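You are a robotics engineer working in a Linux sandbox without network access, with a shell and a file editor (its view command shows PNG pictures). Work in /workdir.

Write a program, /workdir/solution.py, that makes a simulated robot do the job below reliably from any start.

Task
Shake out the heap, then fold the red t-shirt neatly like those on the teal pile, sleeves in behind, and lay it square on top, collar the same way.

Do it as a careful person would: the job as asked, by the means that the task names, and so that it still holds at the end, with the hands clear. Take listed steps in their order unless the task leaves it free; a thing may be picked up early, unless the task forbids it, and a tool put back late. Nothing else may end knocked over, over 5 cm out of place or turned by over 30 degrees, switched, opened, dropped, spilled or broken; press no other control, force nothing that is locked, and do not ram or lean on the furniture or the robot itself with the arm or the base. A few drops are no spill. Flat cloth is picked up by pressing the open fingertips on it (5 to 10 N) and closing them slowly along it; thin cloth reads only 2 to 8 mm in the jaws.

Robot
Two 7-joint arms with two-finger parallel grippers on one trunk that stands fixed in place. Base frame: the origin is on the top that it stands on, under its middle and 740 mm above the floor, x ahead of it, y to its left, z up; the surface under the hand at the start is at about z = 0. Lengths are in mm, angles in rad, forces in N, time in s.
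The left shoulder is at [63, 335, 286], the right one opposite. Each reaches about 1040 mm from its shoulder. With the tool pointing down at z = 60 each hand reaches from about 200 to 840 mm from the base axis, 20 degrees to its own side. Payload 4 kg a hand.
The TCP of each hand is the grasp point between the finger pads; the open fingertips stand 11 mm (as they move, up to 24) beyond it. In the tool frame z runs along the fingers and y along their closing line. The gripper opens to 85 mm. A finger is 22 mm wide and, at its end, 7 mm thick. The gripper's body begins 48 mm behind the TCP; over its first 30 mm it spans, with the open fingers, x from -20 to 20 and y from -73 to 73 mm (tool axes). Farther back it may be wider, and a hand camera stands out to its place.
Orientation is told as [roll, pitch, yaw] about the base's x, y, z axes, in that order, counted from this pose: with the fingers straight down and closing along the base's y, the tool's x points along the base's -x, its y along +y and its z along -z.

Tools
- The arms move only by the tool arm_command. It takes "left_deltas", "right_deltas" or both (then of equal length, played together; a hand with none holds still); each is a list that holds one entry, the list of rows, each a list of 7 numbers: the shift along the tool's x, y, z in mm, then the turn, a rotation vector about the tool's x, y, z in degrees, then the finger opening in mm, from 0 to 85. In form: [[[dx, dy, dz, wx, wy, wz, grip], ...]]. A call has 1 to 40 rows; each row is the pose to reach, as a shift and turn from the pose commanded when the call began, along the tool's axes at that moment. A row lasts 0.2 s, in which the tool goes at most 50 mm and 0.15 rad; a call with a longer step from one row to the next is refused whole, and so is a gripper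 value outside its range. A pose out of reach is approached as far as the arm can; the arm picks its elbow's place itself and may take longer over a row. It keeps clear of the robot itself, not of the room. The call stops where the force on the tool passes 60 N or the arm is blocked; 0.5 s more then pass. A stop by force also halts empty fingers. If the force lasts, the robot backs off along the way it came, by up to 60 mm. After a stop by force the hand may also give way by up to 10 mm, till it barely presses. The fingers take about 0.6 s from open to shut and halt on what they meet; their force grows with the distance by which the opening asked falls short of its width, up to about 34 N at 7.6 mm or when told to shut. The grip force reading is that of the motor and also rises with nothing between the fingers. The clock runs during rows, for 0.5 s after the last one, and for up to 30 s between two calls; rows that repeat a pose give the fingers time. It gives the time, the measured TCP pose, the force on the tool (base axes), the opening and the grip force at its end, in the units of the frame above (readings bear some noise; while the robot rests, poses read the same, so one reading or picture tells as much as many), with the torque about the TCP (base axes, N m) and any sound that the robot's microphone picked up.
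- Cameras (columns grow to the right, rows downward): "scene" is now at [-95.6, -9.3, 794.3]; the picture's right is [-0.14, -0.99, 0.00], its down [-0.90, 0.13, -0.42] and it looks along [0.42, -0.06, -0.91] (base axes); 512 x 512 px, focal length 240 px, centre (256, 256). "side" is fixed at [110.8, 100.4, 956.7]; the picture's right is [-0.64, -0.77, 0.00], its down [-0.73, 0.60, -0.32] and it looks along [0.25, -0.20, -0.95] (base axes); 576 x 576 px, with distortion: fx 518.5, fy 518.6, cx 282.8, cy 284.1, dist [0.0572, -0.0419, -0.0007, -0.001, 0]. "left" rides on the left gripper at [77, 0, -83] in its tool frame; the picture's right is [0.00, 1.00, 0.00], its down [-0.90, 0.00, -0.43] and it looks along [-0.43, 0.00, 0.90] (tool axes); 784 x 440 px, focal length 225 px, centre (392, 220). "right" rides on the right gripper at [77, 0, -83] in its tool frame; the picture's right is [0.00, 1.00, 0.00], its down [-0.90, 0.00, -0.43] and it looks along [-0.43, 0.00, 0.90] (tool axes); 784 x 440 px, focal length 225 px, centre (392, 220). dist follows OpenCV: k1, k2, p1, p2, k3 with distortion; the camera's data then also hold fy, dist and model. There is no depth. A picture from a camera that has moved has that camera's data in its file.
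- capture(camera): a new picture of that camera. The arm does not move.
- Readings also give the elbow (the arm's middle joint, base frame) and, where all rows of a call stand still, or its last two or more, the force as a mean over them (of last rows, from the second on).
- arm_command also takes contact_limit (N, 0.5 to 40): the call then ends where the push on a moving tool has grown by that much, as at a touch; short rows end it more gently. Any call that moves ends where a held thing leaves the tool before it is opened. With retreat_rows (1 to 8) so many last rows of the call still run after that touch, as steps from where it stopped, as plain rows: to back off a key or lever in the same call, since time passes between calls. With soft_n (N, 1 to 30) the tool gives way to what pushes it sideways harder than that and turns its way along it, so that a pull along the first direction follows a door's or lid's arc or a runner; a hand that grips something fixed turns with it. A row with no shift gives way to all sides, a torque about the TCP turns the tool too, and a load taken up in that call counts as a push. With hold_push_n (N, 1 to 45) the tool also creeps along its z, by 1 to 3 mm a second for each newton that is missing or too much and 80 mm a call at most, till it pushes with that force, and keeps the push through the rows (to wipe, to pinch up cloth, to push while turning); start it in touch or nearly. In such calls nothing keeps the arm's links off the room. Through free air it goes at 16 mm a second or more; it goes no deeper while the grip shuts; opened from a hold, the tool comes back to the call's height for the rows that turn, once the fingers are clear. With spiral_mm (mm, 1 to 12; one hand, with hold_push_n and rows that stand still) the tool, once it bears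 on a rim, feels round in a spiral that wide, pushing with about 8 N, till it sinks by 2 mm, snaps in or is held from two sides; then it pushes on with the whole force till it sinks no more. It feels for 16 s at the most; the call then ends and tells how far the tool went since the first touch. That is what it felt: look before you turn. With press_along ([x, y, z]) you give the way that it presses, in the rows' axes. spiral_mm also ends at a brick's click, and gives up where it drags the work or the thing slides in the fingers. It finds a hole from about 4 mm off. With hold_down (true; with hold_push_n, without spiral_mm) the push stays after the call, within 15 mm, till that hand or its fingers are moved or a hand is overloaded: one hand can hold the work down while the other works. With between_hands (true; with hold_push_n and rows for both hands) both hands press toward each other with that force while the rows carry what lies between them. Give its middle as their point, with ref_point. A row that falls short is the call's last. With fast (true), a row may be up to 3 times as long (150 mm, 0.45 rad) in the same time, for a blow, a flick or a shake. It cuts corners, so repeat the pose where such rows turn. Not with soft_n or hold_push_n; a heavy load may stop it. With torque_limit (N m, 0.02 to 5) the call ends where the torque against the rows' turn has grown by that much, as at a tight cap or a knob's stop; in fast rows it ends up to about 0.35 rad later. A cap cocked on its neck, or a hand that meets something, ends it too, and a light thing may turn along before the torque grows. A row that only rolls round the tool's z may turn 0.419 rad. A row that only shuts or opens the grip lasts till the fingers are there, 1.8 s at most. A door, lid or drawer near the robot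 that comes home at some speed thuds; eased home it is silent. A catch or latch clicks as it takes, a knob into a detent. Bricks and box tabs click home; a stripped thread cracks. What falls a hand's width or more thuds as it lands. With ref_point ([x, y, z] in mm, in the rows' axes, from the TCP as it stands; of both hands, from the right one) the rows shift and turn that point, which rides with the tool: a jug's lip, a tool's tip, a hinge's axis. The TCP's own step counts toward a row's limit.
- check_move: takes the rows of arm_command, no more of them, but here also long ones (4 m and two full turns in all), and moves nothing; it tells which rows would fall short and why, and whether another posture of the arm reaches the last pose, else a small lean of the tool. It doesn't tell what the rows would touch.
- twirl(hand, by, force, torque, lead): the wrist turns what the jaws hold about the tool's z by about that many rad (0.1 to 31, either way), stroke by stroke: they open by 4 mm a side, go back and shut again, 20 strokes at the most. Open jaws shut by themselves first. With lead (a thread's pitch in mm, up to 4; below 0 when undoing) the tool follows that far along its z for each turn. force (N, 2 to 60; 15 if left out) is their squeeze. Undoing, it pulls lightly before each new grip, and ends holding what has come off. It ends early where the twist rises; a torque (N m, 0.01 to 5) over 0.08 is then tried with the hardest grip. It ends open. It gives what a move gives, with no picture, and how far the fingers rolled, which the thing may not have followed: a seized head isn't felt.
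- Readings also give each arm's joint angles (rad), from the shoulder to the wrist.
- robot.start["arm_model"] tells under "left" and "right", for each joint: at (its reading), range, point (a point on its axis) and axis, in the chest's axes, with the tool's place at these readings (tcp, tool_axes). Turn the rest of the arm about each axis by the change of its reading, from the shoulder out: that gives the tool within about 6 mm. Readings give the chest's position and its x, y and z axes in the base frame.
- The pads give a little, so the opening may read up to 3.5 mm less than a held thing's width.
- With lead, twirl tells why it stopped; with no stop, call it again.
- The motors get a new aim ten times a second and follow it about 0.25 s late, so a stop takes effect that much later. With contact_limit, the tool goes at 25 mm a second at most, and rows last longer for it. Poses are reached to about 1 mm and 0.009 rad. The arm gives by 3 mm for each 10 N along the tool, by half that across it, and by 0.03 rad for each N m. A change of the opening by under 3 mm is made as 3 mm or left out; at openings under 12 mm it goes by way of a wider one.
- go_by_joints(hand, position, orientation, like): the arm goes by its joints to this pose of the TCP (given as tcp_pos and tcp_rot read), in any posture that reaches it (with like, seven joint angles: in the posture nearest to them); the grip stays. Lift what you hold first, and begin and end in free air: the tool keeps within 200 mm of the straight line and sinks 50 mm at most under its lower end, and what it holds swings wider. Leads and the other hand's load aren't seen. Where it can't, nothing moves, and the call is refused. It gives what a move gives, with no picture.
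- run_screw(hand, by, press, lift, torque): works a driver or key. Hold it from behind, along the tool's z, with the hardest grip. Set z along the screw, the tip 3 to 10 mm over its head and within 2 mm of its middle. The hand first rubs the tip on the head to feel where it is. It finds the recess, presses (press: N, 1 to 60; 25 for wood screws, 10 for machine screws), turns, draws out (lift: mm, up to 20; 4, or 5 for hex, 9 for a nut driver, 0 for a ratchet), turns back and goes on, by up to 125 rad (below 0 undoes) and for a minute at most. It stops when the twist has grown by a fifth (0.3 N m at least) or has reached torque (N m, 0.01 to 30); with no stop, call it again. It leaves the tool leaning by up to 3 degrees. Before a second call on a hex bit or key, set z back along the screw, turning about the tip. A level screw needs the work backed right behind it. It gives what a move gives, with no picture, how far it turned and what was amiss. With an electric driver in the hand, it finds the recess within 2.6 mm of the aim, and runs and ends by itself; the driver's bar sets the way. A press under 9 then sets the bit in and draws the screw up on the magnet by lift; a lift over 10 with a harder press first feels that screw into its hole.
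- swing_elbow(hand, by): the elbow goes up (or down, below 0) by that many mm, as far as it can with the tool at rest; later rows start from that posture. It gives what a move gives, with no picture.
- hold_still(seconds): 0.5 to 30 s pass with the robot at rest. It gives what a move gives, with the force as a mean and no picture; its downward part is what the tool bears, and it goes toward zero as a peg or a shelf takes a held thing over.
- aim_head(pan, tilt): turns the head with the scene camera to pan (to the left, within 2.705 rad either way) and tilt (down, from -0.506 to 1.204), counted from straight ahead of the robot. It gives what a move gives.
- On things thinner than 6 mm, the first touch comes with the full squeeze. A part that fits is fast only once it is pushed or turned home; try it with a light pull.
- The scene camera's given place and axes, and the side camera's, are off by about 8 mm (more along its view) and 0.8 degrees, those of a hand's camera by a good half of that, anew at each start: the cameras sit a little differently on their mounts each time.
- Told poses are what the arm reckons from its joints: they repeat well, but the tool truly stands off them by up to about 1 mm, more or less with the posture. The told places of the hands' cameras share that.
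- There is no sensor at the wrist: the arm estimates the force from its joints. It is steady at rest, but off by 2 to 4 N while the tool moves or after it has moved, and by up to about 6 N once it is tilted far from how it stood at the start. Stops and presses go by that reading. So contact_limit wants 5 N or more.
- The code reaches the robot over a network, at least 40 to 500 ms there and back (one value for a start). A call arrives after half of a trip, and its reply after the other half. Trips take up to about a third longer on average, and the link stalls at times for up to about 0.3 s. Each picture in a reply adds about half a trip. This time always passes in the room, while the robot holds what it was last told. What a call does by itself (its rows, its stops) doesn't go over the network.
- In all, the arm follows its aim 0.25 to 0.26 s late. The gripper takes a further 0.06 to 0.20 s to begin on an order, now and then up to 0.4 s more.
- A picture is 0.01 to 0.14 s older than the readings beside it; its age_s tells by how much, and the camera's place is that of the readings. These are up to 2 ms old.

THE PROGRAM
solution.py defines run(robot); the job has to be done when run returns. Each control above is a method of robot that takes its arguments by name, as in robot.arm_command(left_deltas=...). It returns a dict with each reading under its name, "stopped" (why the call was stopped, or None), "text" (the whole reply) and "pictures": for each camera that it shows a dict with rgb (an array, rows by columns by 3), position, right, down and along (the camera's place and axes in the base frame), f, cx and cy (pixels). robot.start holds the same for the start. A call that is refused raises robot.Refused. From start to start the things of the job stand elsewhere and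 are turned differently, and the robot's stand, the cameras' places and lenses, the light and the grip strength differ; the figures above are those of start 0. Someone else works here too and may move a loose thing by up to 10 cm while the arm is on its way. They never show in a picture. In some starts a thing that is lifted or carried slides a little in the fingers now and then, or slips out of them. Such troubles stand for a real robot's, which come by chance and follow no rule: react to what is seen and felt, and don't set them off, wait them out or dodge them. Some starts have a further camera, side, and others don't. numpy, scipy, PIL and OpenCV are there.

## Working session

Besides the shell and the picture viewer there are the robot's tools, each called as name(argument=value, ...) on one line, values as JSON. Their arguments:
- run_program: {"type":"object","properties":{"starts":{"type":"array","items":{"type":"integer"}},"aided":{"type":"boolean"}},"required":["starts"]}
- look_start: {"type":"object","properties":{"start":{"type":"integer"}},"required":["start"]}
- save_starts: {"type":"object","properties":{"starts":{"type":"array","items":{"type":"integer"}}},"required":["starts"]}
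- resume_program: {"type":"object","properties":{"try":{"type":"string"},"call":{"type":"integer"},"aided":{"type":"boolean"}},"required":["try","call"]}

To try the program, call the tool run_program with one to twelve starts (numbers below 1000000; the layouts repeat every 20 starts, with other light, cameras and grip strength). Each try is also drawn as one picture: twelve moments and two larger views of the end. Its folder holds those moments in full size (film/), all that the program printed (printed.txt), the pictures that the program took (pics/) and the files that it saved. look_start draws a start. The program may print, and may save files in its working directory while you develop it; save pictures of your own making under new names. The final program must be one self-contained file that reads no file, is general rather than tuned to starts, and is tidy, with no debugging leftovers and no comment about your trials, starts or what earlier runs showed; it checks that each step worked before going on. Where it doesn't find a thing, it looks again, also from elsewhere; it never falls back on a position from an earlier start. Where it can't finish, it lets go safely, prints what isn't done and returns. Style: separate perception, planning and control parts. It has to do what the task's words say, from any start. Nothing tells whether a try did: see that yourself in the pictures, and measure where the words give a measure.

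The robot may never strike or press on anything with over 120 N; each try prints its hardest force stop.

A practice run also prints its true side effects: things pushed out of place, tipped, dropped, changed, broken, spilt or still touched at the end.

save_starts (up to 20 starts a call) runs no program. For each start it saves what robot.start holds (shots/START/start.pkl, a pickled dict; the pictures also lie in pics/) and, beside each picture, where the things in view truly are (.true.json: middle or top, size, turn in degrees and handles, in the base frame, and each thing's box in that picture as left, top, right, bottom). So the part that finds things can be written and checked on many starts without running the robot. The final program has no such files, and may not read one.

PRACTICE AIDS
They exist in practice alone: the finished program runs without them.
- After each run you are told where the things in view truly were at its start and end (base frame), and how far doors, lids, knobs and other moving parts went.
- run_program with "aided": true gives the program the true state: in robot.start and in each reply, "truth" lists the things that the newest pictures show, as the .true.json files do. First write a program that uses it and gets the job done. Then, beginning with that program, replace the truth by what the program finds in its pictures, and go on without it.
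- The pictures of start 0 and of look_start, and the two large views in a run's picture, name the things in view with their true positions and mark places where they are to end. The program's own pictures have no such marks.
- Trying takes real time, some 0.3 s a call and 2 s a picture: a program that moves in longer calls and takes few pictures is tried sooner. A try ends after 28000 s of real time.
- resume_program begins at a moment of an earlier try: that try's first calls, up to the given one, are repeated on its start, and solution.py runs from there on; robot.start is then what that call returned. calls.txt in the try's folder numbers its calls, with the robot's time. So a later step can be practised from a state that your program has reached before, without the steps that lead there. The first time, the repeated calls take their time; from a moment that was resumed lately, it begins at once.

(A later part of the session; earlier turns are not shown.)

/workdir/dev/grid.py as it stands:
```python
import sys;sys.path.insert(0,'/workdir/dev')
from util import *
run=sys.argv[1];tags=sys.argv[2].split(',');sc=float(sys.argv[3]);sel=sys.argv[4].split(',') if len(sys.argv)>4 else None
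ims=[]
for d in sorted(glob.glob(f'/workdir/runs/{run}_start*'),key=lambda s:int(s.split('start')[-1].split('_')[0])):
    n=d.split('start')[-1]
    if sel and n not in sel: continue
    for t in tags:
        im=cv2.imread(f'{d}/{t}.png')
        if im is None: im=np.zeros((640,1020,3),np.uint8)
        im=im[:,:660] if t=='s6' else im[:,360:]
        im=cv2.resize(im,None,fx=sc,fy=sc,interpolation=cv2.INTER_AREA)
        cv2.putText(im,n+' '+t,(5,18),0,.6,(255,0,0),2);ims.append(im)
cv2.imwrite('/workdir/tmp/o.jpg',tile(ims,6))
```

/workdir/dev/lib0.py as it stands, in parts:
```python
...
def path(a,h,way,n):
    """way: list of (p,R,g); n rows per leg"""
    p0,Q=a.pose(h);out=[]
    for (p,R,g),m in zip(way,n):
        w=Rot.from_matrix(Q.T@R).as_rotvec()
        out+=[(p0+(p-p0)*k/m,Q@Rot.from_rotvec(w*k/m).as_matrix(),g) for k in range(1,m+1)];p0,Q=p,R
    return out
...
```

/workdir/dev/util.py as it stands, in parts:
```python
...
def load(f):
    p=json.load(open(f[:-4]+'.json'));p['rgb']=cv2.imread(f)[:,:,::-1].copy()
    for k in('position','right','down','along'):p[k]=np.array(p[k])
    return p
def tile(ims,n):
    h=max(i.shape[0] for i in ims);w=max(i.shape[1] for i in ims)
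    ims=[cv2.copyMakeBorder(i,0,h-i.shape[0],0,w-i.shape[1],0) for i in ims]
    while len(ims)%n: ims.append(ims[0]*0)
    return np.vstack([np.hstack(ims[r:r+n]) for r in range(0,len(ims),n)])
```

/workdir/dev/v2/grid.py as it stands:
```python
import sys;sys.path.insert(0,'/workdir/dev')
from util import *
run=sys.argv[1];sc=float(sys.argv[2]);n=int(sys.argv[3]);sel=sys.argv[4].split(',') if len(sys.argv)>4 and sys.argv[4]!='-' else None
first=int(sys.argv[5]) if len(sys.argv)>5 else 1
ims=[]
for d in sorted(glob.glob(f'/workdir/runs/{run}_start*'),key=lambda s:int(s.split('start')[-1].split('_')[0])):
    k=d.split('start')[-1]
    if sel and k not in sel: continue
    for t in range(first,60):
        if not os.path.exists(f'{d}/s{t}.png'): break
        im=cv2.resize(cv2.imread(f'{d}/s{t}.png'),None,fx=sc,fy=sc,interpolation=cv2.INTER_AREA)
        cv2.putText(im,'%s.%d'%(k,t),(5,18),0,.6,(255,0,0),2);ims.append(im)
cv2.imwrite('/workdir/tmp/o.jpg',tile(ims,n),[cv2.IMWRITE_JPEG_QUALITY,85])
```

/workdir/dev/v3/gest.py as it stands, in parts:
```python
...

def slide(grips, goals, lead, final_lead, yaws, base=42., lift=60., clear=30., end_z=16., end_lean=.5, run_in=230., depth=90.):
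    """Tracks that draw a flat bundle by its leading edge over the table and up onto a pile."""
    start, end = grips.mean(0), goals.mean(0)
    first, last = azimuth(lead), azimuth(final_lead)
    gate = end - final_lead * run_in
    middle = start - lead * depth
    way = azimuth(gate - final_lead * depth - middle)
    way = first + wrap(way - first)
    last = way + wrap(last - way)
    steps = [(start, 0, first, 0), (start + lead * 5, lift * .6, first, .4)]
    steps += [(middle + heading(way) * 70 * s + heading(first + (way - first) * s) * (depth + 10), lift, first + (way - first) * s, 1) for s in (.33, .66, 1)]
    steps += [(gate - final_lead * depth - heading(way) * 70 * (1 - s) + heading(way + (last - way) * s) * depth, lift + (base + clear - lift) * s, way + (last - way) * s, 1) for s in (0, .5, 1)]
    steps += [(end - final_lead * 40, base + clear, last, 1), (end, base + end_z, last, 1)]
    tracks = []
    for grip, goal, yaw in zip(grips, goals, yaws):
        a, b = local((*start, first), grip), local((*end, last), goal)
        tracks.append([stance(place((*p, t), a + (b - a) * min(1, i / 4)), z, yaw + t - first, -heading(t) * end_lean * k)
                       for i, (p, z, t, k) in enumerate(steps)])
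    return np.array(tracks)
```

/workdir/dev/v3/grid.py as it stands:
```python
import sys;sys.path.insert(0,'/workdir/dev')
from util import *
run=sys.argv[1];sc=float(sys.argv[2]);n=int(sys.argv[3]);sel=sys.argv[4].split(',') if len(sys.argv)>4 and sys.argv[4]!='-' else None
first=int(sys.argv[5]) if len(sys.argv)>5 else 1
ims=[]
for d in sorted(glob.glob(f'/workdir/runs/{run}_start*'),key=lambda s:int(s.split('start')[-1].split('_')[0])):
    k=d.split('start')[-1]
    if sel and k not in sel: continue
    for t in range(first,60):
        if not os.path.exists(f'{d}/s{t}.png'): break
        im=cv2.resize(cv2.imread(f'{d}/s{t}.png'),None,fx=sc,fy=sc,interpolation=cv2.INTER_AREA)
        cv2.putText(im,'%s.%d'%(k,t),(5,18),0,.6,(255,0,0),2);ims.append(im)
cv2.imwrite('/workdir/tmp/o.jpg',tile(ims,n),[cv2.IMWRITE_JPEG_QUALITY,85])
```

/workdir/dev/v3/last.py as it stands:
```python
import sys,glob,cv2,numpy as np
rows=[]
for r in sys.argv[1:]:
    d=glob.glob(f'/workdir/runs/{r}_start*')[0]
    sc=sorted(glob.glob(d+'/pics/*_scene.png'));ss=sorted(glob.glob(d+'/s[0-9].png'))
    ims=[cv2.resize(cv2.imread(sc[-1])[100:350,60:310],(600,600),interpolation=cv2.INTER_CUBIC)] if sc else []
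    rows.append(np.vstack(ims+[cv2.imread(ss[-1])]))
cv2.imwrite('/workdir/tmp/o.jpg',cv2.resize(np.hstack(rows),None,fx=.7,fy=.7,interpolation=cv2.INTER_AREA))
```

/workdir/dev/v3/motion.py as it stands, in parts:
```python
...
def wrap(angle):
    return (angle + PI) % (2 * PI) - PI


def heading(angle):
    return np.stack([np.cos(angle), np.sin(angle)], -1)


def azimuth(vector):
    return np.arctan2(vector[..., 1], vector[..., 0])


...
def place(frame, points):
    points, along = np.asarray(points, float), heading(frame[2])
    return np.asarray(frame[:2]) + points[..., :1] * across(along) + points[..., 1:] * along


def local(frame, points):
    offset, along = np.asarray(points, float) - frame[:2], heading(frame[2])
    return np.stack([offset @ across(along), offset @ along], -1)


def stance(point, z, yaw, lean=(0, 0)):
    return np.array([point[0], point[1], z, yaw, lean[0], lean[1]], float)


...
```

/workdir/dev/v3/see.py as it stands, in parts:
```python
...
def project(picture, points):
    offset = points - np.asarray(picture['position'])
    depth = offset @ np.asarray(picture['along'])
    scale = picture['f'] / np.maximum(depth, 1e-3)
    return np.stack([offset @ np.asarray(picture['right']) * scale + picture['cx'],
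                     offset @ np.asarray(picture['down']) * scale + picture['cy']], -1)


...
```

```bash
cd /workdir; python3 dev/v3/last.py 017 018 019; for r in 017 018 019; do grep -v '^      q' runs/${r}_start0*/log.txt | grep -v joints | cut -c1-260; done
```

```text
VARIANT k='S',op=45,ins=10,kw=dict(end_lean=.1)
{'k': 'S', 'op': 45, 'ins': 10, 'kw': {'end_lean': 0.1}}
#2 open 2 real 0.9 clk 228.5  l [470, 470, 234] F[-1, -2, 0] w36.0/0.0 r [411, -154, 284] F[1, 0, 0] w85.2/0.1
#3 right {'own_corners': [[411.0, -249.0, 10.0], [341.0, -215.0, 5.0], [446.0, -227.0, 15.0], [417.0, -218.0, 7.0]], 'neck': [357.0, -269.0, 5.0], 'lies_open': 0.29, 'top_z': 38.0, 'corners': [[348.0, -46.0, 4.0], [283.0, -241.0, 20.0], [454.0, -287.0, 10.0], 
[ 370.48118729 -266.65669235    1.22682723] 176.47108516568346 211.46463891338902
23.071430480591218 45.92256417217073
GESTURE S ['right', 'left'] clearance 23 cost 46
#6 down 4 real 10.2 clk 241.4  l [361, -63, 37] F[-2, -1, 4] w44.7/0.1 r [318, -188, 38] F[0, -1, -2] w45.3/0.0
#7 press 2 real 7.6 clk 242.4  l [361, -64, 35] F[-1, 0, 4] w44.7/0.2 r [318, -187, 33] F[0, -1, 2] w45.6/0.4
#8 pinch 2 real 63.6 clk 248.2  l [361, -65, 33] F[0, -1, 7] w4.8/33.5 r [319, -185, 33] F[2, -1, 7] w6.9/18.6
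#9 ease 3 real 23.7 clk 250.2  l [361, -64, 37] F[-1, -1, 2] w4.8/33.8 r [317, -185, 36] F[1, 0, -1] w6.9/18.3
#10 S 22 real 75.0 clk 256.4  l [452, 333, 96] F[-5, -1, 1] w4.5/34.3 r [325, 298, 93] F[-1, 0, -2] w6.3/17.3
#11 scene {'own_corners': [[336.0, 220.0, 10.0], [327.0, 300.0, 26.0], [371.0, 207.0, 14.0], [363.0, 234.0, 7.0]], 'neck': [288.0, 259.0, 9.0], 'lies_open': 0.23, 'top_z': 99.0, 'corners': [[469.0, 353.0, 74.0], [259.0, 298.0, 73.0], [330.0, 163.0, 9.0], [523.
#12 S 8 real 42.6 clk 259.5  l [400, 557, 82] F[-2, -2, 2] w4.5/34.4 r [279, 512, 77] F[-2, -2, 0] w6.0/16.3
#13 release 4 real 24.2 clk 262.1  l [399, 561, 122] F[-1, -1, 0] w42.3/0.1 r [279, 516, 116] F[-3, -2, -2] w42.0/0.0
#14 rise 1 real 1.3 clk 262.9  l [399, 560, 152] F[-2, -2, 0] w42.3/0.0 r [278, 515, 144] F[-3, -2, -3] w42.0/0.1
#17 open 2 real 2.5 clk 272.3  l [360, 458, 304] F[-2, -1, -1] w85.2/0.2 r [470, -470, 233] F[0, -2, -1] w42.0/0.1
#18 left {'own_corners': [[291.0, 409.0, 51.0], [279.0, 490.0, 47.0], [314.0, 408.0, 58.0], [316.0, 425.0, 49.0]], 'neck': [231.0, 453.0, 43.0], 'lies_open': 0.29, 'top_z': 81.0, 'corners': [[419.0, 578.0, 56.0], [204.0, 527.0, 60.0], [276.0, 361.0, 47.0], [47
(array([231.17565297, 442.40655139,   6.55109573]), array([188.65288931, 228.2536039 ])) [230.92181261 432.3555798    6.51007811]
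VARIANT k='Sh',op=45,ins=10,peek=4
{'k': 'Sh', 'op': 45, 'ins': 10, 'peek': 4}
#2 open 2 real 1.4 clk 228.5  l [470, 470, 234] F[-1, -2, 0] w36.0/0.0 r [410, -153, 284] F[1, 0, -1] w85.2/0.1
#3 right {'own_corners': [[411.0, -249.0, 10.0], [341.0, -215.0, 5.0], [446.0, -227.0, 15.0], [417.0, -218.0, 7.0]], 'neck': [357.0, -269.0, 5.0], 'lies_open': 0.29, 'top_z': 38.0, 'corners': [[348.0, -46.0, 4.0], [283.0, -241.0, 20.0], [454.0, -287.0, 10.0], 
[ 370.43987123 -266.29776457    1.22579419] 176.49495465997325 211.6226265497424
-50.0 470.28889550210556
GESTURE Sh ['right', 'left'] clearance -50 cost 470
Traceback (most recent call last):
  File "solution.py", line 6, in run
    try: main(robot)
         ~~~~^^^^^^^
  File "solution.py", line 29, in main
    x.do(pl,k,opening=op,height=P.get('hh',14),wide=42,push=P.get('push',7),peek=P.get('peek',7))
    ~~~~^^^^^^^^^^^^^^^^^^^^^^^^^^^^^^^^^^^^^^^^^^^^^^^^^^^^^^^^^^^^^^^^^^^^^^^^^^^^^^^^^^^^^^^^^
  File "/workdir/dev/v3/exp.py", line 64, in do
    if plan.margin<-5: raise Trouble('tight')
                       ^^^^^^^^^^^^^^^^^^^^^^
control.Trouble: tight

VARIANT k='Cs',op=45,ins=10,peek=4
{'k': 'Cs', 'op': 45, 'ins': 10, 'peek': 4}
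#2 open 2 real 0.9 clk 228.5  l [470, 470, 234] F[-1, -2, 0] w36.0/0.0 r [410, -153, 284] F[1, 0, -1] w85.2/0.1
#3 right {'own_corners': [[411.0, -249.0, 10.0], [341.0, -215.0, 5.0], [446.0, -227.0, 15.0], [417.0, -218.0, 7.0]], 'neck': [357.0, -269.0, 5.0], 'lies_open': 0.29, 'top_z': 38.0, 'corners': [[348.0, -46.0, 4.0], [283.0, -241.0, 20.0], [454.0, -287.0, 10.0], 
[ 370.43987123 -266.29776457    1.22579419] 176.49495465997325 211.6226265497424
33.323556631466346 11.072320704378441
GESTURE Cs ['left', 'right'] clearance 33 cost 11
#7 down 4 real 5.3 clk 244.3  l [316, -183, 38] F[0, 0, 2] w44.7/0.1 r [465, -234, 38] F[1, 0, -3] w45.3/0.4
#8 press 2 real 7.6 clk 245.3  l [316, -182, 34] F[-2, 0, 2] w44.7/0.0 r [465, -234, 31] F[0, 1, 3] w45.6/0.8
#9 pinch 2 real 25.7 clk 247.5  l [320, -183, 32] F[2, -1, 7] w6.0/33.6 r [464, -232, 32] F[-3, 2, 7] w3.9/33.7
#10 ease 3 real 15.3 clk 248.7  l [320, -182, 36] F[3, -3, 1] w6.0/34.3 r [463, -233, 35] F[-2, 1, 0] w3.9/34.0
#11 Cs 28 real 57.0 clk 254.9  l [451, 563, 248] F[-2, -6, -1] w5.1/34.4 r [480, 401, 246] F[-2, 2, -3] w3.9/34.1
#12 scene {'own_corners': [[380.0, 556.0, 70.0], [421.0, 559.0, 175.0], [430.0, 531.0, 87.0], [476.0, 400.0, 116.0]], 'neck': [409.0, 479.0, 196.0], 'lies_open': 0.19, 'top_z': 246.0, 'corners': [[545.0, 595.0, 154.0], [385.0, 570.0, 74.0], [431.0, 390.0, 220.
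#13 Cs 8 real 31.4 clk 257.4  l [277, 525, 84] F[0, -6, 2] w5.1/33.8 r [313, 368, 85] F[-1, 4, -1] w3.9/33.6
#14 release 4 real 21.7 clk 259.8  l [265, 524, 122] F[-1, -1, 0] w42.3/0.0 r [301, 364, 123] F[-1, 0, 0] w42.0/0.1
#15 rise 1 real 1.0 clk 260.6  l [266, 524, 153] F[-2, 0, -1] w42.3/0.0 r [301, 364, 153] F[0, -1, -2] w42.0/0.1
#18 open 2 real 2.0 clk 269.3  l [359, 458, 304] F[-3, -2, 0] w84.9/0.0 r [470, -470, 234] F[0, 0, 0] w42.0/0.0
#19 left {'own_corners': [[375.0, 561.0, 44.0], [307.0, 537.0, 47.0], [396.0, 517.0, 43.0], [403.0, 381.0, 42.0]], 'neck': [251.0, 445.0, 43.0], 'lies_open': 0.29, 'top_z': 98.0, 'corners': [[401.0, 580.0, 51.0], [238.0, 528.0, 53.0], [260.0, 354.0, 58.0], [46
(array([240.8714543 , 432.40680835,   6.54564471]), array([203.29299221, 226.38880188])) [230.92181261 432.3555798    6.51007811]Traceback (most recent call last):
  File "/workdir/dev/v3/last.py", line 8, in <module>
    cv2.imwrite('/workdir/tmp/o.jpg',cv2.resize(np.hstack(rows),None,fx=.7,fy=.7,interpolation=cv2.INTER_AREA))
                                                ~~~~~~~~~^^^^^^
    return _nx.concatenate(arrs, 1, dtype=dtype, casting=casting)
           ~~~~~~~~~~~~~~~^^^^^^^^^^^^^^^^^^^^^^^^^^^^^^^^^^^^^^^
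ValueError: all the input array dimensions except for the concatenation axis must match exactly, but along dimension 0, the array at index 0 has size 1200 and the array at index 1 has size 600
```

View /workdir/tmp/o.jpg

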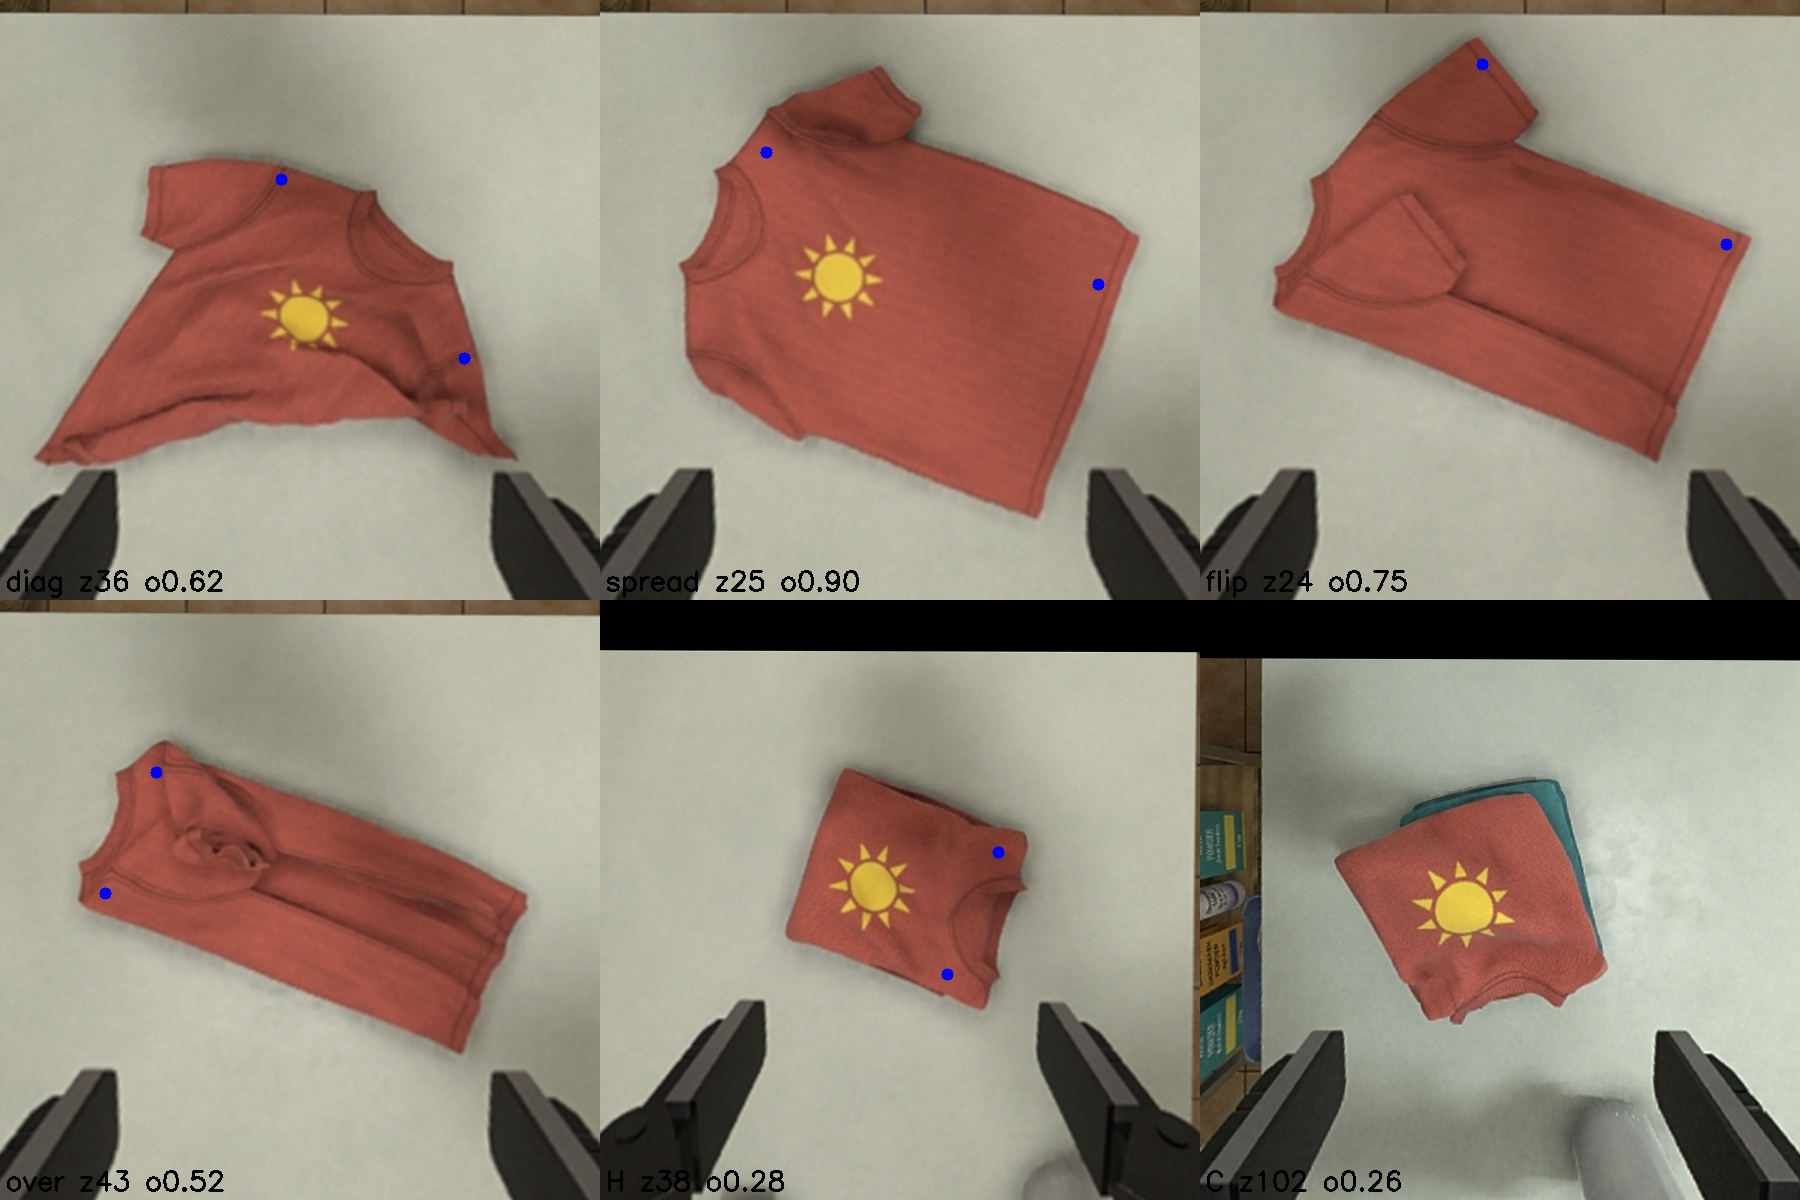

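```bash
cd /workdir; python3 dev/v3/last.py 017 019
```

```text
(no output)
```

View /workdir/tmp/o.jpg

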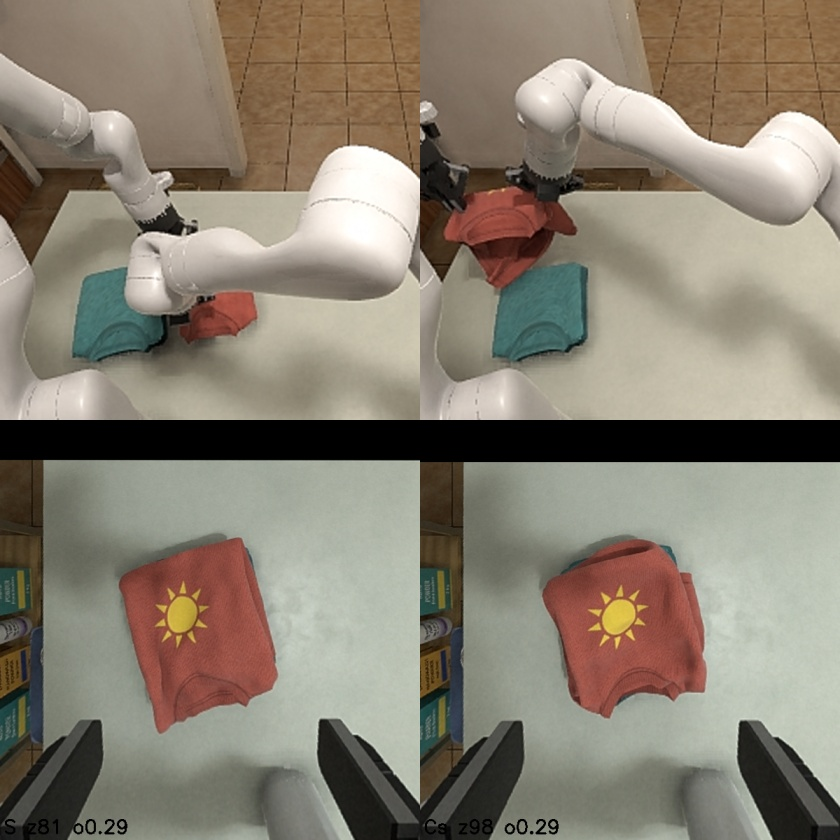

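```bash
cd /workdir; python3 - <<'E'
s=open('dev/v3/gest.py').read()
i=s.index('def slide')
s=s[:i]+'''def slide(grips, goals, lead, final_lead, yaws, lift=70., end_lean=.1, depth=70., profile=((250, 85), (190, 112), (130, 127), (70, 102), (25, 70), (0, 56))):
    """Tracks that draw a flat bundle by its leading edge over the table and up onto a pile."""
    start, end = grips.mean(0), goals.mean(0)
    first, last = azimuth(lead), azimuth(final_lead)
    gate = end - final_lead * profile[0][0]
    middle = start - lead * depth
    way = azimuth(gate - final_lead * depth - middle)
    way = first + wrap(way - first)
    last = way + wrap(last - way)
    steps = [(start, 0, first, 0), (start - lead * 3, lift * .6, first, .4)]
    steps += [(middle + heading(way) * 70 * s + heading(first + (way - first) * s) * (depth + 10), lift, first + (way - first) * s, 1) for s in (.33, .66, 1)]
    steps += [(gate - final_lead * depth - heading(way) * 70 * (1 - s) + heading(way + (last - way) * s) * depth, lift + (profile[0][1] - lift) * s, way + (last - way) * s, 1) for s in (0, .5)]
    steps += [(end - final_lead * back, z, last, 1) for back, z in profile]
    tracks = []
    for grip, goal, yaw in zip(grips, goals, yaws):
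        a, b = local((*start, first), grip), local((*end, last), goal)
        tracks.append([stance(place((*p, t), a + (b - a) * min(1, i / 4)), z, yaw + t - first, -heading(t) * end_lean * k)
                       for i, (p, z, t, k) in enumerate(steps)])
    return np.array(tracks)
'''
open('dev/v3/gest.py','w').write(s)
E
cat > tmp/queue.txt <<'E'
k='S',op=45,ins=10,ov=-3,peek=9
k='S',op=40,ins=10,ov=-3,peek=9,kw=dict(lift=90,profile=((250,110),(195,150),(145,172),(95,145),(45,92),(15,64),(0,56)))
E
```

```text
(no output)
```

resume_program(try="013_start0", call=79, aided=true)

```text
start 0: the program ran to its end; ended at 269 s after 18 calls; force stops 0; side effects: none; picture: runs/020_start0/film.png
truly, at the start (base frame, mm): small red t-shirt middle [196.0, -40.0, 33.0], its own corners (two of the hem, then the upper outer ends) [[121.0, -44.0, 2.0], [182.0, -39.0, 2.0], [236.0, -142.0, 1.0], [141.0, 30.0, 1.0]], the middle of its top edge [279.0, -53.0, 9.0], 19% lying open
truly, at the end (base frame, mm): small red t-shirt middle [347.0, 465.0, 53.0], its own corners (two of the hem, then the upper outer ends) [[288.0, 401.0, 51.0], [274.0, 488.0, 47.0], [308.0, 401.0, 58.0], [314.0, 416.0, 49.0]], the middle of its top edge [229.0, 451.0, 43.0], 30% lying open; folded teal t-shirt middle [342.0, 459.0, 31.0], turned 103.0 degrees; folded teal t-shirt middle [343.0, 449.0, 10.0], turned 101.0 degrees
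```

resume_program(try="013_start0", call=79, aided=true)

```text
start 0: the program ran to its end; ended at 277 s after 19 calls; force stops 0; side effects: none; picture: runs/021_start0/film.png
truly, at the start (base frame, mm): small red t-shirt middle [196.0, -40.0, 33.0], its own corners (two of the hem, then the upper outer ends) [[121.0, -44.0, 2.0], [182.0, -39.0, 2.0], [236.0, -142.0, 1.0], [141.0, 30.0, 1.0]], the middle of its top edge [279.0, -53.0, 9.0], 19% lying open
truly, at the end (base frame, mm): small red t-shirt middle [358.0, 466.0, 53.0], its own corners (two of the hem, then the upper outer ends) [[309.0, 395.0, 51.0], [273.0, 473.0, 48.0], [316.0, 396.0, 60.0], [334.0, 410.0, 50.0]], the middle of its top edge [239.0, 446.0, 43.0], 30% lying open; folded teal t-shirt middle [342.0, 458.0, 31.0], turned 103.0 degrees; folded teal t-shirt middle [343.0, 448.0, 10.0], turned 101.0 degrees
```

```bash
cd /workdir; python3 dev/v3/last.py 020 021; for r in 020 021; do grep -v '^      q' runs/${r}_start0*/log.txt | grep -v joints | cut -c1-260 | tail -12; done
```

```text
#6 down 4 real 5.4 clk 240.7  l [361, -62, 37] F[-2, 0, 3] w44.7/0.2 r [318, -187, 37] F[-1, -1, -2] w45.3/0.0
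#7 press 2 real 7.4 clk 241.8  l [361, -63, 35] F[-2, -1, 4] w44.7/0.1 r [318, -186, 33] F[0, -1, 2] w45.6/0.5
#8 pinch 2 real 60.3 clk 247.6  l [362, -64, 35] F[0, -1, 7] w3.9/33.5 r [318, -185, 33] F[0, -1, 7] w7.5/8.8
#9 ease 3 real 9.2 clk 248.8  l [361, -64, 38] F[0, -1, 2] w3.9/33.8 r [317, -185, 37] F[-1, -2, -1] w7.5/8.6
#10 S 27 real 53.4 clk 255.1  l [431, 428, 150] F[-3, -2, 1] w3.6/34.3 r [309, 387, 148] F[-1, 0, -2] w7.2/7.3
#11 scene {'own_corners': [[310.0, 331.0, 19.0], [299.0, 387.0, 82.0], [339.0, 322.0, 21.0], [337.0, 346.0, 20.0]], 'neck': [260.0, 363.0, 62.0], 'lies_open': 0.19, 'top_z': 153.0, 'corners': [[443.0, 444.0, 124.0], [233.0, 381.0, 101.0], [304.0, 280.0, 7.0], 
#12 S 6 real 20.1 clk 257.2  l [399, 554, 79] F[-3, 0, 2] w3.9/34.1 r [280, 506, 76] F[-1, -2, 3] w6.9/6.6
#13 release 4 real 10.9 clk 258.7  l [399, 557, 119] F[-2, 0, 0] w42.0/0.1 r [279, 510, 113] F[-3, -2, -1] w42.0/0.1
#14 rise 1 real 2.9 clk 259.5  l [398, 557, 150] F[-2, -1, 0] w42.0/0.0 r [279, 510, 142] F[-2, -2, -2] w42.0/0.1
#17 open 2 real 1.3 clk 268.3  l [359, 458, 304] F[0, -2, 2] w85.2/0.2 r [470, -470, 234] F[-1, 0, -1] w42.0/0.1
#18 left {'own_corners': [[288.0, 401.0, 51.0], [274.0, 488.0, 47.0], [308.0, 401.0, 58.0], [314.0, 416.0, 49.0]], 'neck': [229.0, 451.0, 43.0], 'lies_open': 0.3, 'top_z': 78.0, 'corners': [[423.0, 570.0, 63.0], [206.0, 528.0, 54.0], [276.0, 350.0, 53.0], [470
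(array([234.67565409, 437.68526071,   6.5508016 ]), array([198.25496154, 222.36506209])) [230.92181261 432.3555798    6.51007811]
#7 down 4 real 3.8 clk 244.5  l [313, -192, 35] F[-2, 0, 0] w39.9/0.1 r [359, -68, 38] F[0, 1, -1] w39.6/0.0
#8 press 2 real 6.0 clk 245.5  l [314, -191, 33] F[-3, -2, 3] w39.9/0.5 r [359, -67, 32] F[0, 0, 2] w39.9/0.1
#9 pinch 2 real 53.5 clk 251.3  l [317, -189, 33] F[-2, 0, 8] w7.2/15.4 r [360, -67, 33] F[2, -2, 7] w4.5/34.3
#10 ease 3 real 13.4 clk 252.6  l [315, -189, 36] F[-3, -1, 2] w6.9/14.1 r [359, -68, 36] F[1, -1, 1] w3.9/34.0
#11 S 28 real 63.3 clk 259.4  l [306, 389, 191] F[0, -2, 0] w6.3/13.4 r [431, 396, 191] F[-3, 0, -2] w3.6/34.1
#12 scene {'own_corners': [[313.0, 346.0, 40.0], [298.0, 367.0, 124.0], [324.0, 339.0, 44.0], [340.0, 360.0, 47.0]], 'neck': [259.0, 360.0, 108.0], 'lies_open': 0.14, 'top_z': 194.0, 'corners': [[462.0, 417.0, 154.0], [248.0, 399.0, 174.0], [292.0, 309.0, 14.0
#13 S 7 real 20.9 clk 261.7  l [277, 531, 77] F[1, -3, 3] w6.3/13.1 r [396, 531, 74] F[-4, -4, 1] w3.6/33.6
#14 release 4 real 24.6 clk 264.5  l [276, 534, 117] F[-1, -2, 0] w42.3/0.0 r [395, 534, 110] F[-3, -1, -1] w41.7/0.1
#15 rise 1 real 1.4 clk 265.5  l [276, 534, 147] F[-1, 0, -1] w42.3/0.0 r [394, 535, 140] F[-2, -2, -2] w41.7/0.1
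#18 open 2 real 1.6 clk 276.7  l [360, 458, 304] F[-2, -2, 1] w85.2/0.0 r [470, -470, 234] F[-1, -1, -1] w41.7/0.0
#19 left {'own_corners': [[309.0, 395.0, 51.0], [273.0, 473.0, 48.0], [316.0, 396.0, 60.0], [334.0, 410.0, 50.0]], 'neck': [239.0, 446.0, 43.0], 'lies_open': 0.3, 'top_z': 77.0, 'corners': [[421.0, 577.0, 61.0], [220.0, 532.0, 48.0], [293.0, 344.0, 52.0], [489
(array([244.48024003, 433.27926306,   6.59880096]), array([199.20329567, 227.73057865])) [230.92181261 432.3555798    6.51007811]
```

View /workdir/tmp/o.jpg

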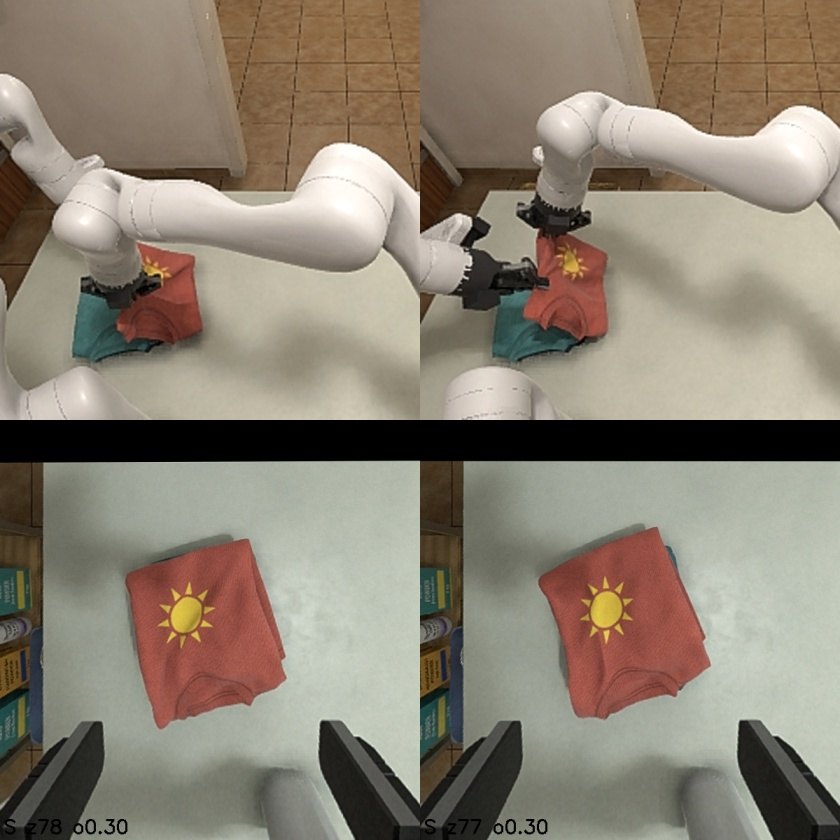

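```bash
cd /workdir; python3 dev/v3/grid.py 013 .4 8 3,4,6,5,7,10
```

```text
(no output)
```

View /workdir/tmp/o.jpg

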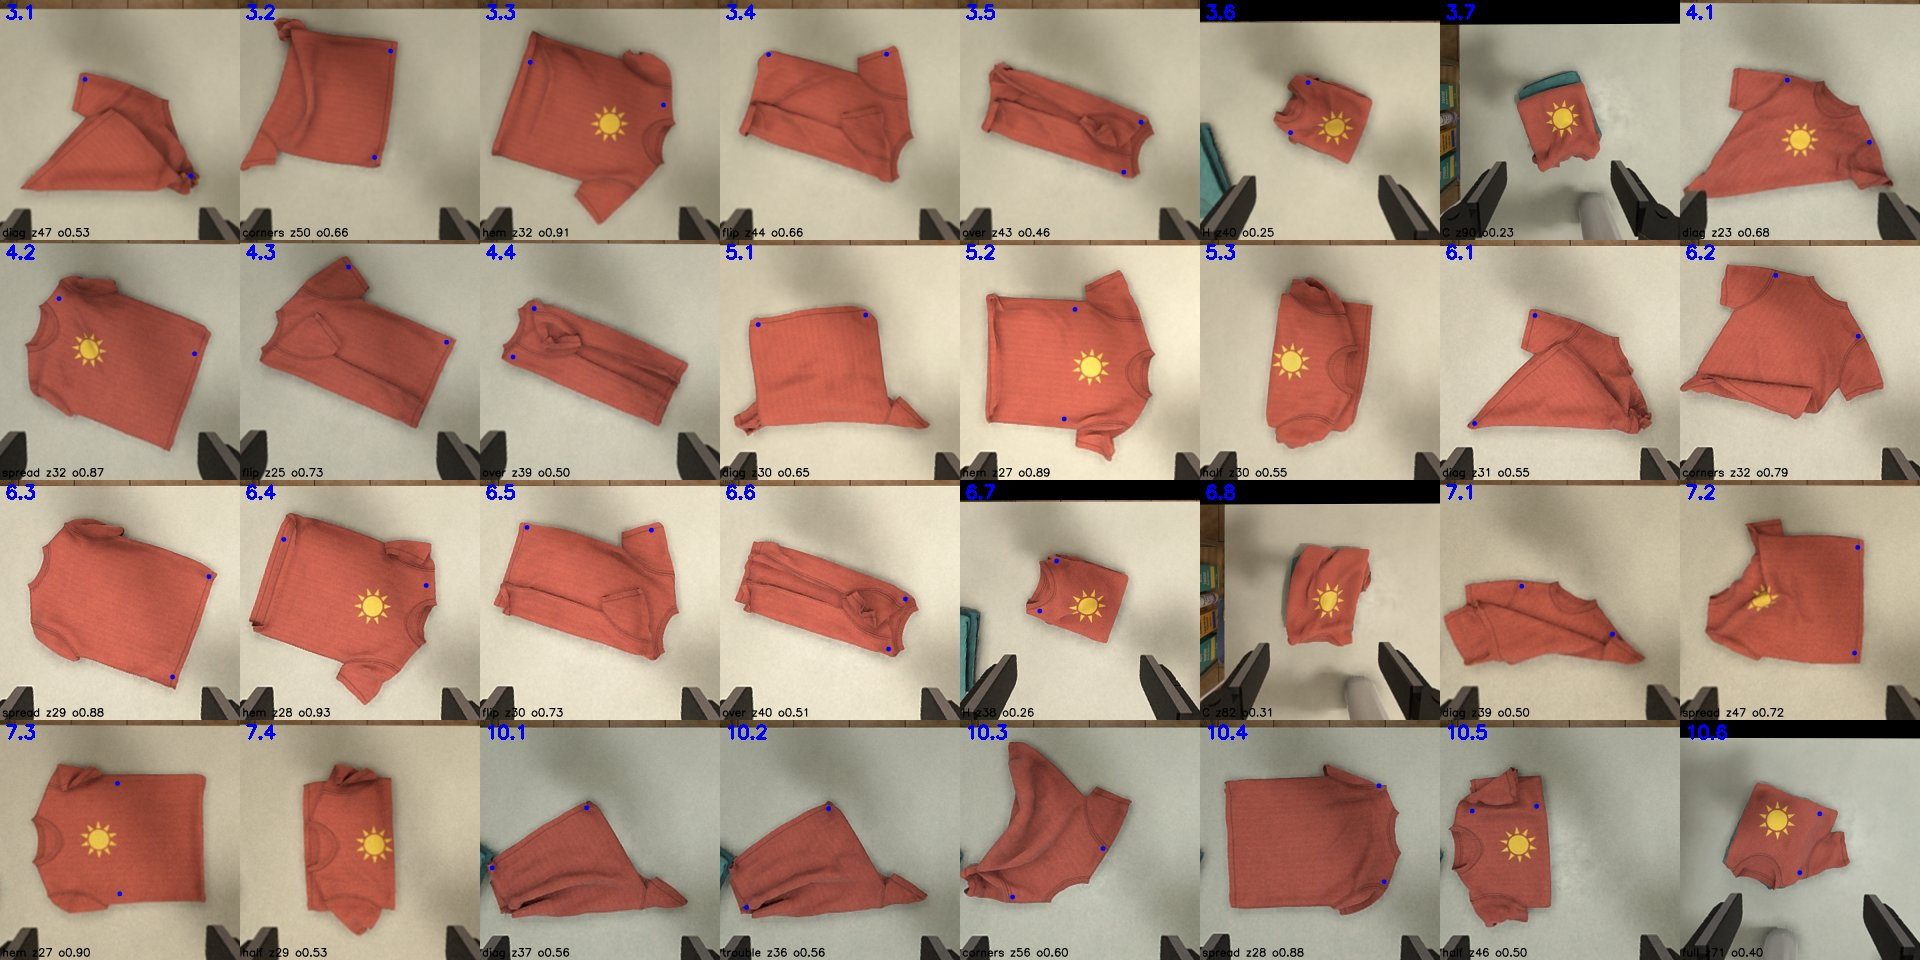

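```bash
cd /workdir; cat dev/util.py | head -40; cat > /tmp/top.py <<'E'
import sys; sys.path.insert(0,'/workdir/dev/v3');sys.path.insert(0,'/workdir/dev')
import pickle,numpy as np,cv2
from see import project
from util import tile
g=np.stack(np.meshgrid(np.arange(1000,-400,-4.),np.arange(900,-900,-4.),[0.],indexing='ij'),-1)[:,:,0]
ims=[]
for n in (2,8,9,11,1,13,10,15):
    st=pickle.load(open(f'/workdir/shots/{n}/start.pkl','rb'))
    p=st['pictures']['scene']
    im=cv2.remap(p['rgb'],np.clip(project(p,g)-.5,-9,9999).astype(np.float32),None,cv2.INTER_CUBIC)[:,:,::-1].copy()
    for x in range(0,1000,200): cv2.line(im,(0,(1000-x)//4),(450,(1000-x)//4),(255,0,0),1) if x==0 else [cv2.circle(im,((900-y)//4,(1000-x)//4),1,(255,0,0),-1) for y in range(-800,900,200)]
    cv2.putText(im,str(n),(5,20),0,.7,(0,255,255),2);ims.append(im)
cv2.imwrite('/workdir/tmp/o.jpg',tile(ims,4))
E
python3 /tmp/top.py
```

```text
import pickle,numpy as np,cv2,json,glob,os
def project(p,P):
    d=np.asarray(P,float)-np.asarray(p['position'])
    x=d@np.asarray(p['right']);y=d@np.asarray(p['down']);z=d@np.asarray(p['along'])
    z=np.where(z>1e-6,z,np.nan)
    x=x/z;y=y/z
    if 'dist' in p:
        k1,k2,p1,p2,k3=p['dist'];r2=x*x+y*y;k=1+k1*r2+k2*r2*r2+k3*r2**3
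        x,y=x*k+2*p1*x*y+p2*(r2+2*x*x),y*k+p1*(r2+2*y*y)+2*p2*x*y
    return np.stack([x*p['f']+p['cx'],y*p.get('fy',p['f'])+p['cy']],-1)
def ortho(p,x0,x1,y0,y1,res,z=0):
    xs=np.arange(x1,x0,-res);ys=np.arange(y1,y0,-res)
    X,Y=np.meshgrid(xs,ys,indexing='ij')
    uv=np.nan_to_num(project(p,np.stack([X,Y,np.full_like(X,z,dtype=float)],-1)),nan=-10).astype(np.float32)
    return cv2.remap(p['rgb'],uv[...,0]-.5,uv[...,1]-.5,cv2.INTER_CUBIC)
def load(f):
    p=json.load(open(f[:-4]+'.json'));p['rgb']=cv2.imread(f)[:,:,::-1].copy()
    for k in('position','right','down','along'):p[k]=np.array(p[k])
    return p
def tile(ims,n):
    h=max(i.shape[0] for i in ims);w=max(i.shape[1] for i in ims)
    ims=[cv2.copyMakeBorder(i,0,h-i.shape[0],0,w-i.shape[1],0) for i in ims]
    while len(ims)%n: ims.append(ims[0]*0)
    return np.vstack([np.hstack(ims[r:r+n]) for r in range(0,len(ims),n)])
```

View /workdir/tmp/o.jpg

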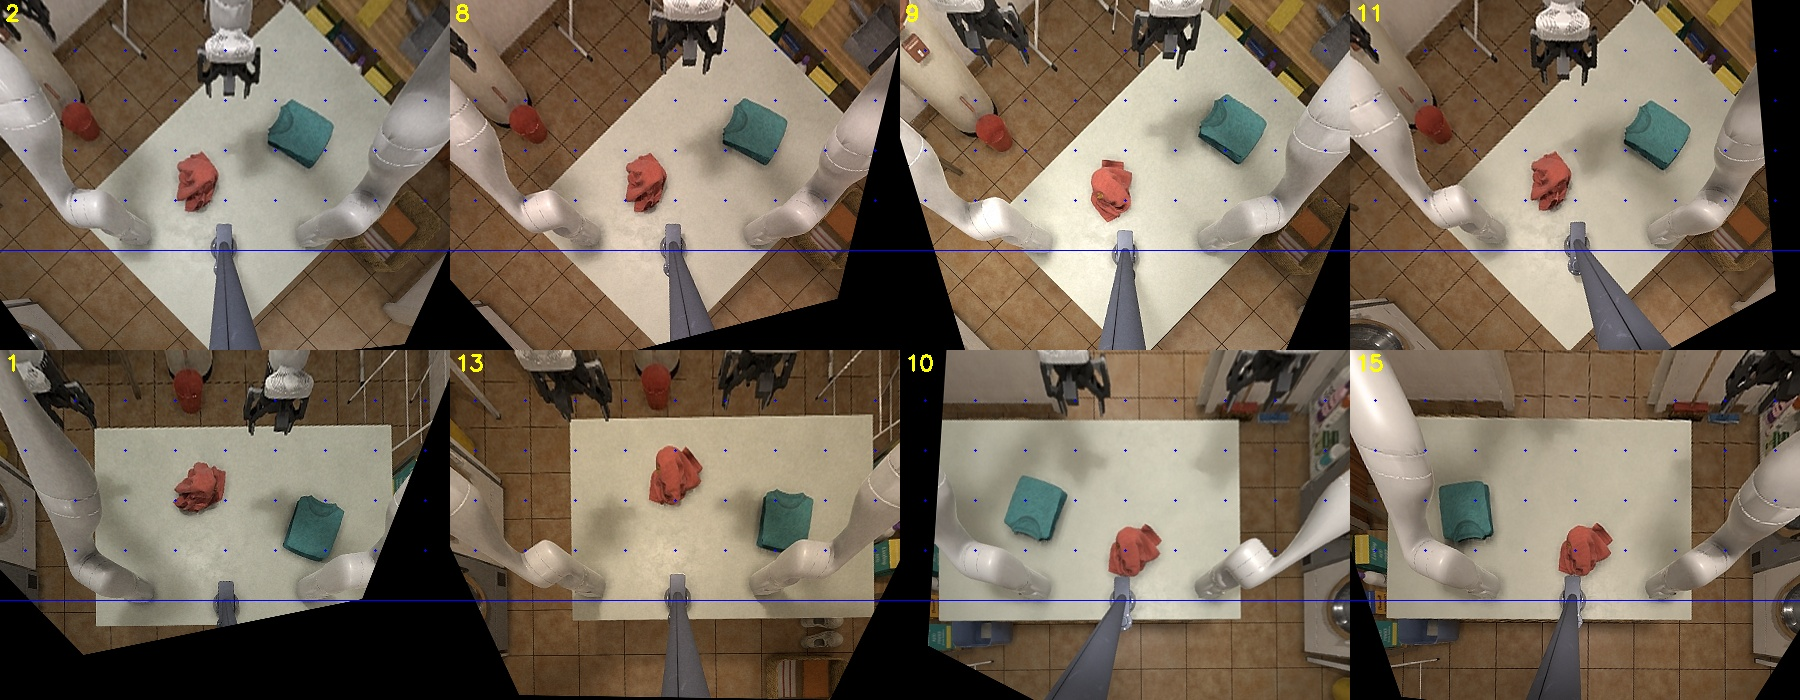

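```bash
cd /workdir; for f in runs/013_start*/log.txt runs/010_start*/log.txt; do echo $f $(grep -c TROUBLE $f) $(grep -m3 own_corners $f | sed -E "s/.*'neck': (\[[^]]*\]).*/\1/" | tr '\n' ' ') $(grep TROUBLE $f | cut -c1-70 | head -2); done; grep -h "left the tool" runs/0*/log.txt | cut -c1-200 | head; cat runs/013_start3/printed.txt | head
```

```text
runs/013_start0/log.txt 0 [279.0, -53.0, 9.0] [279.0, -53.0, 9.0] [439.0, -71.0, 4.0]
runs/013_start10/log.txt 1 [279.0, -53.0, 9.0] [279.0, -53.0, 9.0] [404.0, -54.0, 1.0] TROUBLE stopped in row 3 (left hand): the held thing left the tool; th
runs/013_start12/log.txt 0 [101.0, -47.0, 9.0] [101.0, -47.0, 9.0] [401.0, -53.0, 2.0]
runs/013_start14/log.txt 0 [101.0, -47.0, 9.0] [101.0, -47.0, 9.0] [369.0, -68.0, 6.0]
runs/013_start16/log.txt 0 [101.0, -47.0, 9.0] [101.0, -47.0, 9.0] [366.0, -78.0, 3.0]
runs/013_start17/log.txt 0 [279.0, -53.0, 9.0] [279.0, -53.0, 9.0] [405.0, -71.0, 2.0]
runs/013_start18/log.txt 0 [101.0, -47.0, 9.0] [101.0, -47.0, 9.0] [359.0, -58.0, 9.0]
runs/013_start3/log.txt 0 [101.0, -47.0, 9.0] [101.0, -47.0, 9.0] [365.0, -81.0, 2.0]
runs/013_start4/log.txt 0 [279.0, -53.0, 9.0] [279.0, -53.0, 9.0] [433.0, -93.0, 3.0]
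runs/013_start5/log.txt 0 [279.0, -53.0, 9.0] [279.0, -53.0, 9.0] [395.0, -78.0, 2.0]
runs/013_start6/log.txt 0 [101.0, -47.0, 9.0] [101.0, -47.0, 9.0] [378.0, -74.0, 2.0]
runs/013_start7/log.txt 0 [279.0, -53.0, 9.0] [279.0, -53.0, 9.0] [446.0, -54.0, 3.0]
runs/010_start0/log.txt 0 [279.0, -53.0, 9.0] [396.0, -65.0, 2.0] [496.0, -151.0, 2.0]
runs/010_start10/log.txt 0 [279.0, -53.0, 9.0] [424.0, -50.0, 2.0] [487.0, -153.0, 3.0]
runs/010_start12/log.txt 0 [101.0, -47.0, 9.0] [492.0, -67.0, 11.0] [424.0, 0.0, 16.0]
runs/010_start14/log.txt 0 [101.0, -47.0, 9.0] [371.0, -86.0, 4.0] [490.0, -149.0, 2.0]
runs/010_start16/log.txt 0 [101.0, -47.0, 9.0] [100.0, -47.0, 9.0] [485.0, 243.0, 20.0]
runs/010_start17/log.txt 0 [279.0, -53.0, 9.0] [414.0, -41.0, 4.0] [491.0, -153.0, 2.0]
runs/010_start18/log.txt 0 [101.0, -47.0, 9.0] [377.0, -66.0, 10.0] [471.0, -188.0, 3.0]
runs/010_start3/log.txt 0 [101.0, -47.0, 9.0] [377.0, -77.0, 11.0] [454.0, -202.0, 2.0]
runs/010_start4/log.txt 0 [279.0, -53.0, 9.0] [435.0, -68.0, 2.0] [497.0, -154.0, 2.0]
runs/010_start5/log.txt 0 [279.0, -53.0, 9.0] [330.0, -40.0, 2.0] [359.0, -38.0, 2.0]
runs/010_start6/log.txt 0 [101.0, -47.0, 9.0] [365.0, -86.0, 8.0] [476.0, -199.0, 2.0]
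runs/010_start7/log.txt 0 [279.0, -53.0, 9.0] [410.0, -78.0, 2.0] [489.0, -156.0, 2.0]
#21 rows 9 real 18.6 clk 67.0 stopped in row 3 (right hand): the held thing left the tool; the commanded pose is now the measured one l [439, 90, 447] F[1, 2, 0] w3.6/22.5 r [440, -150, 448] F[0, 0, 0
#20 rows 17 real 70.6 clk 71.9 stopped in row 16 (right hand): the held thing left the tool; the commanded pose is now the measured one l [389, 101, 413] F[0, 1, -2] w2.1/36.1 r [392, -129, 413] F[0, 
#30 ease 3 real 12.3 clk 109.3 stopped in row 3 (left hand): the held thing left the tool; the commanded pose is now the measured one l [371, 220, 40] F[-1, -1, -1] w32.4/10.7 r [520, -16, 27] F[0, 0,
    ! stopped in row 3 (left hand): the held thing left the tool; the commanded pose is now the measured one
TROUBLE stopped in row 3 (left hand): the held thing left the tool; the commanded pose is now the measured one
```

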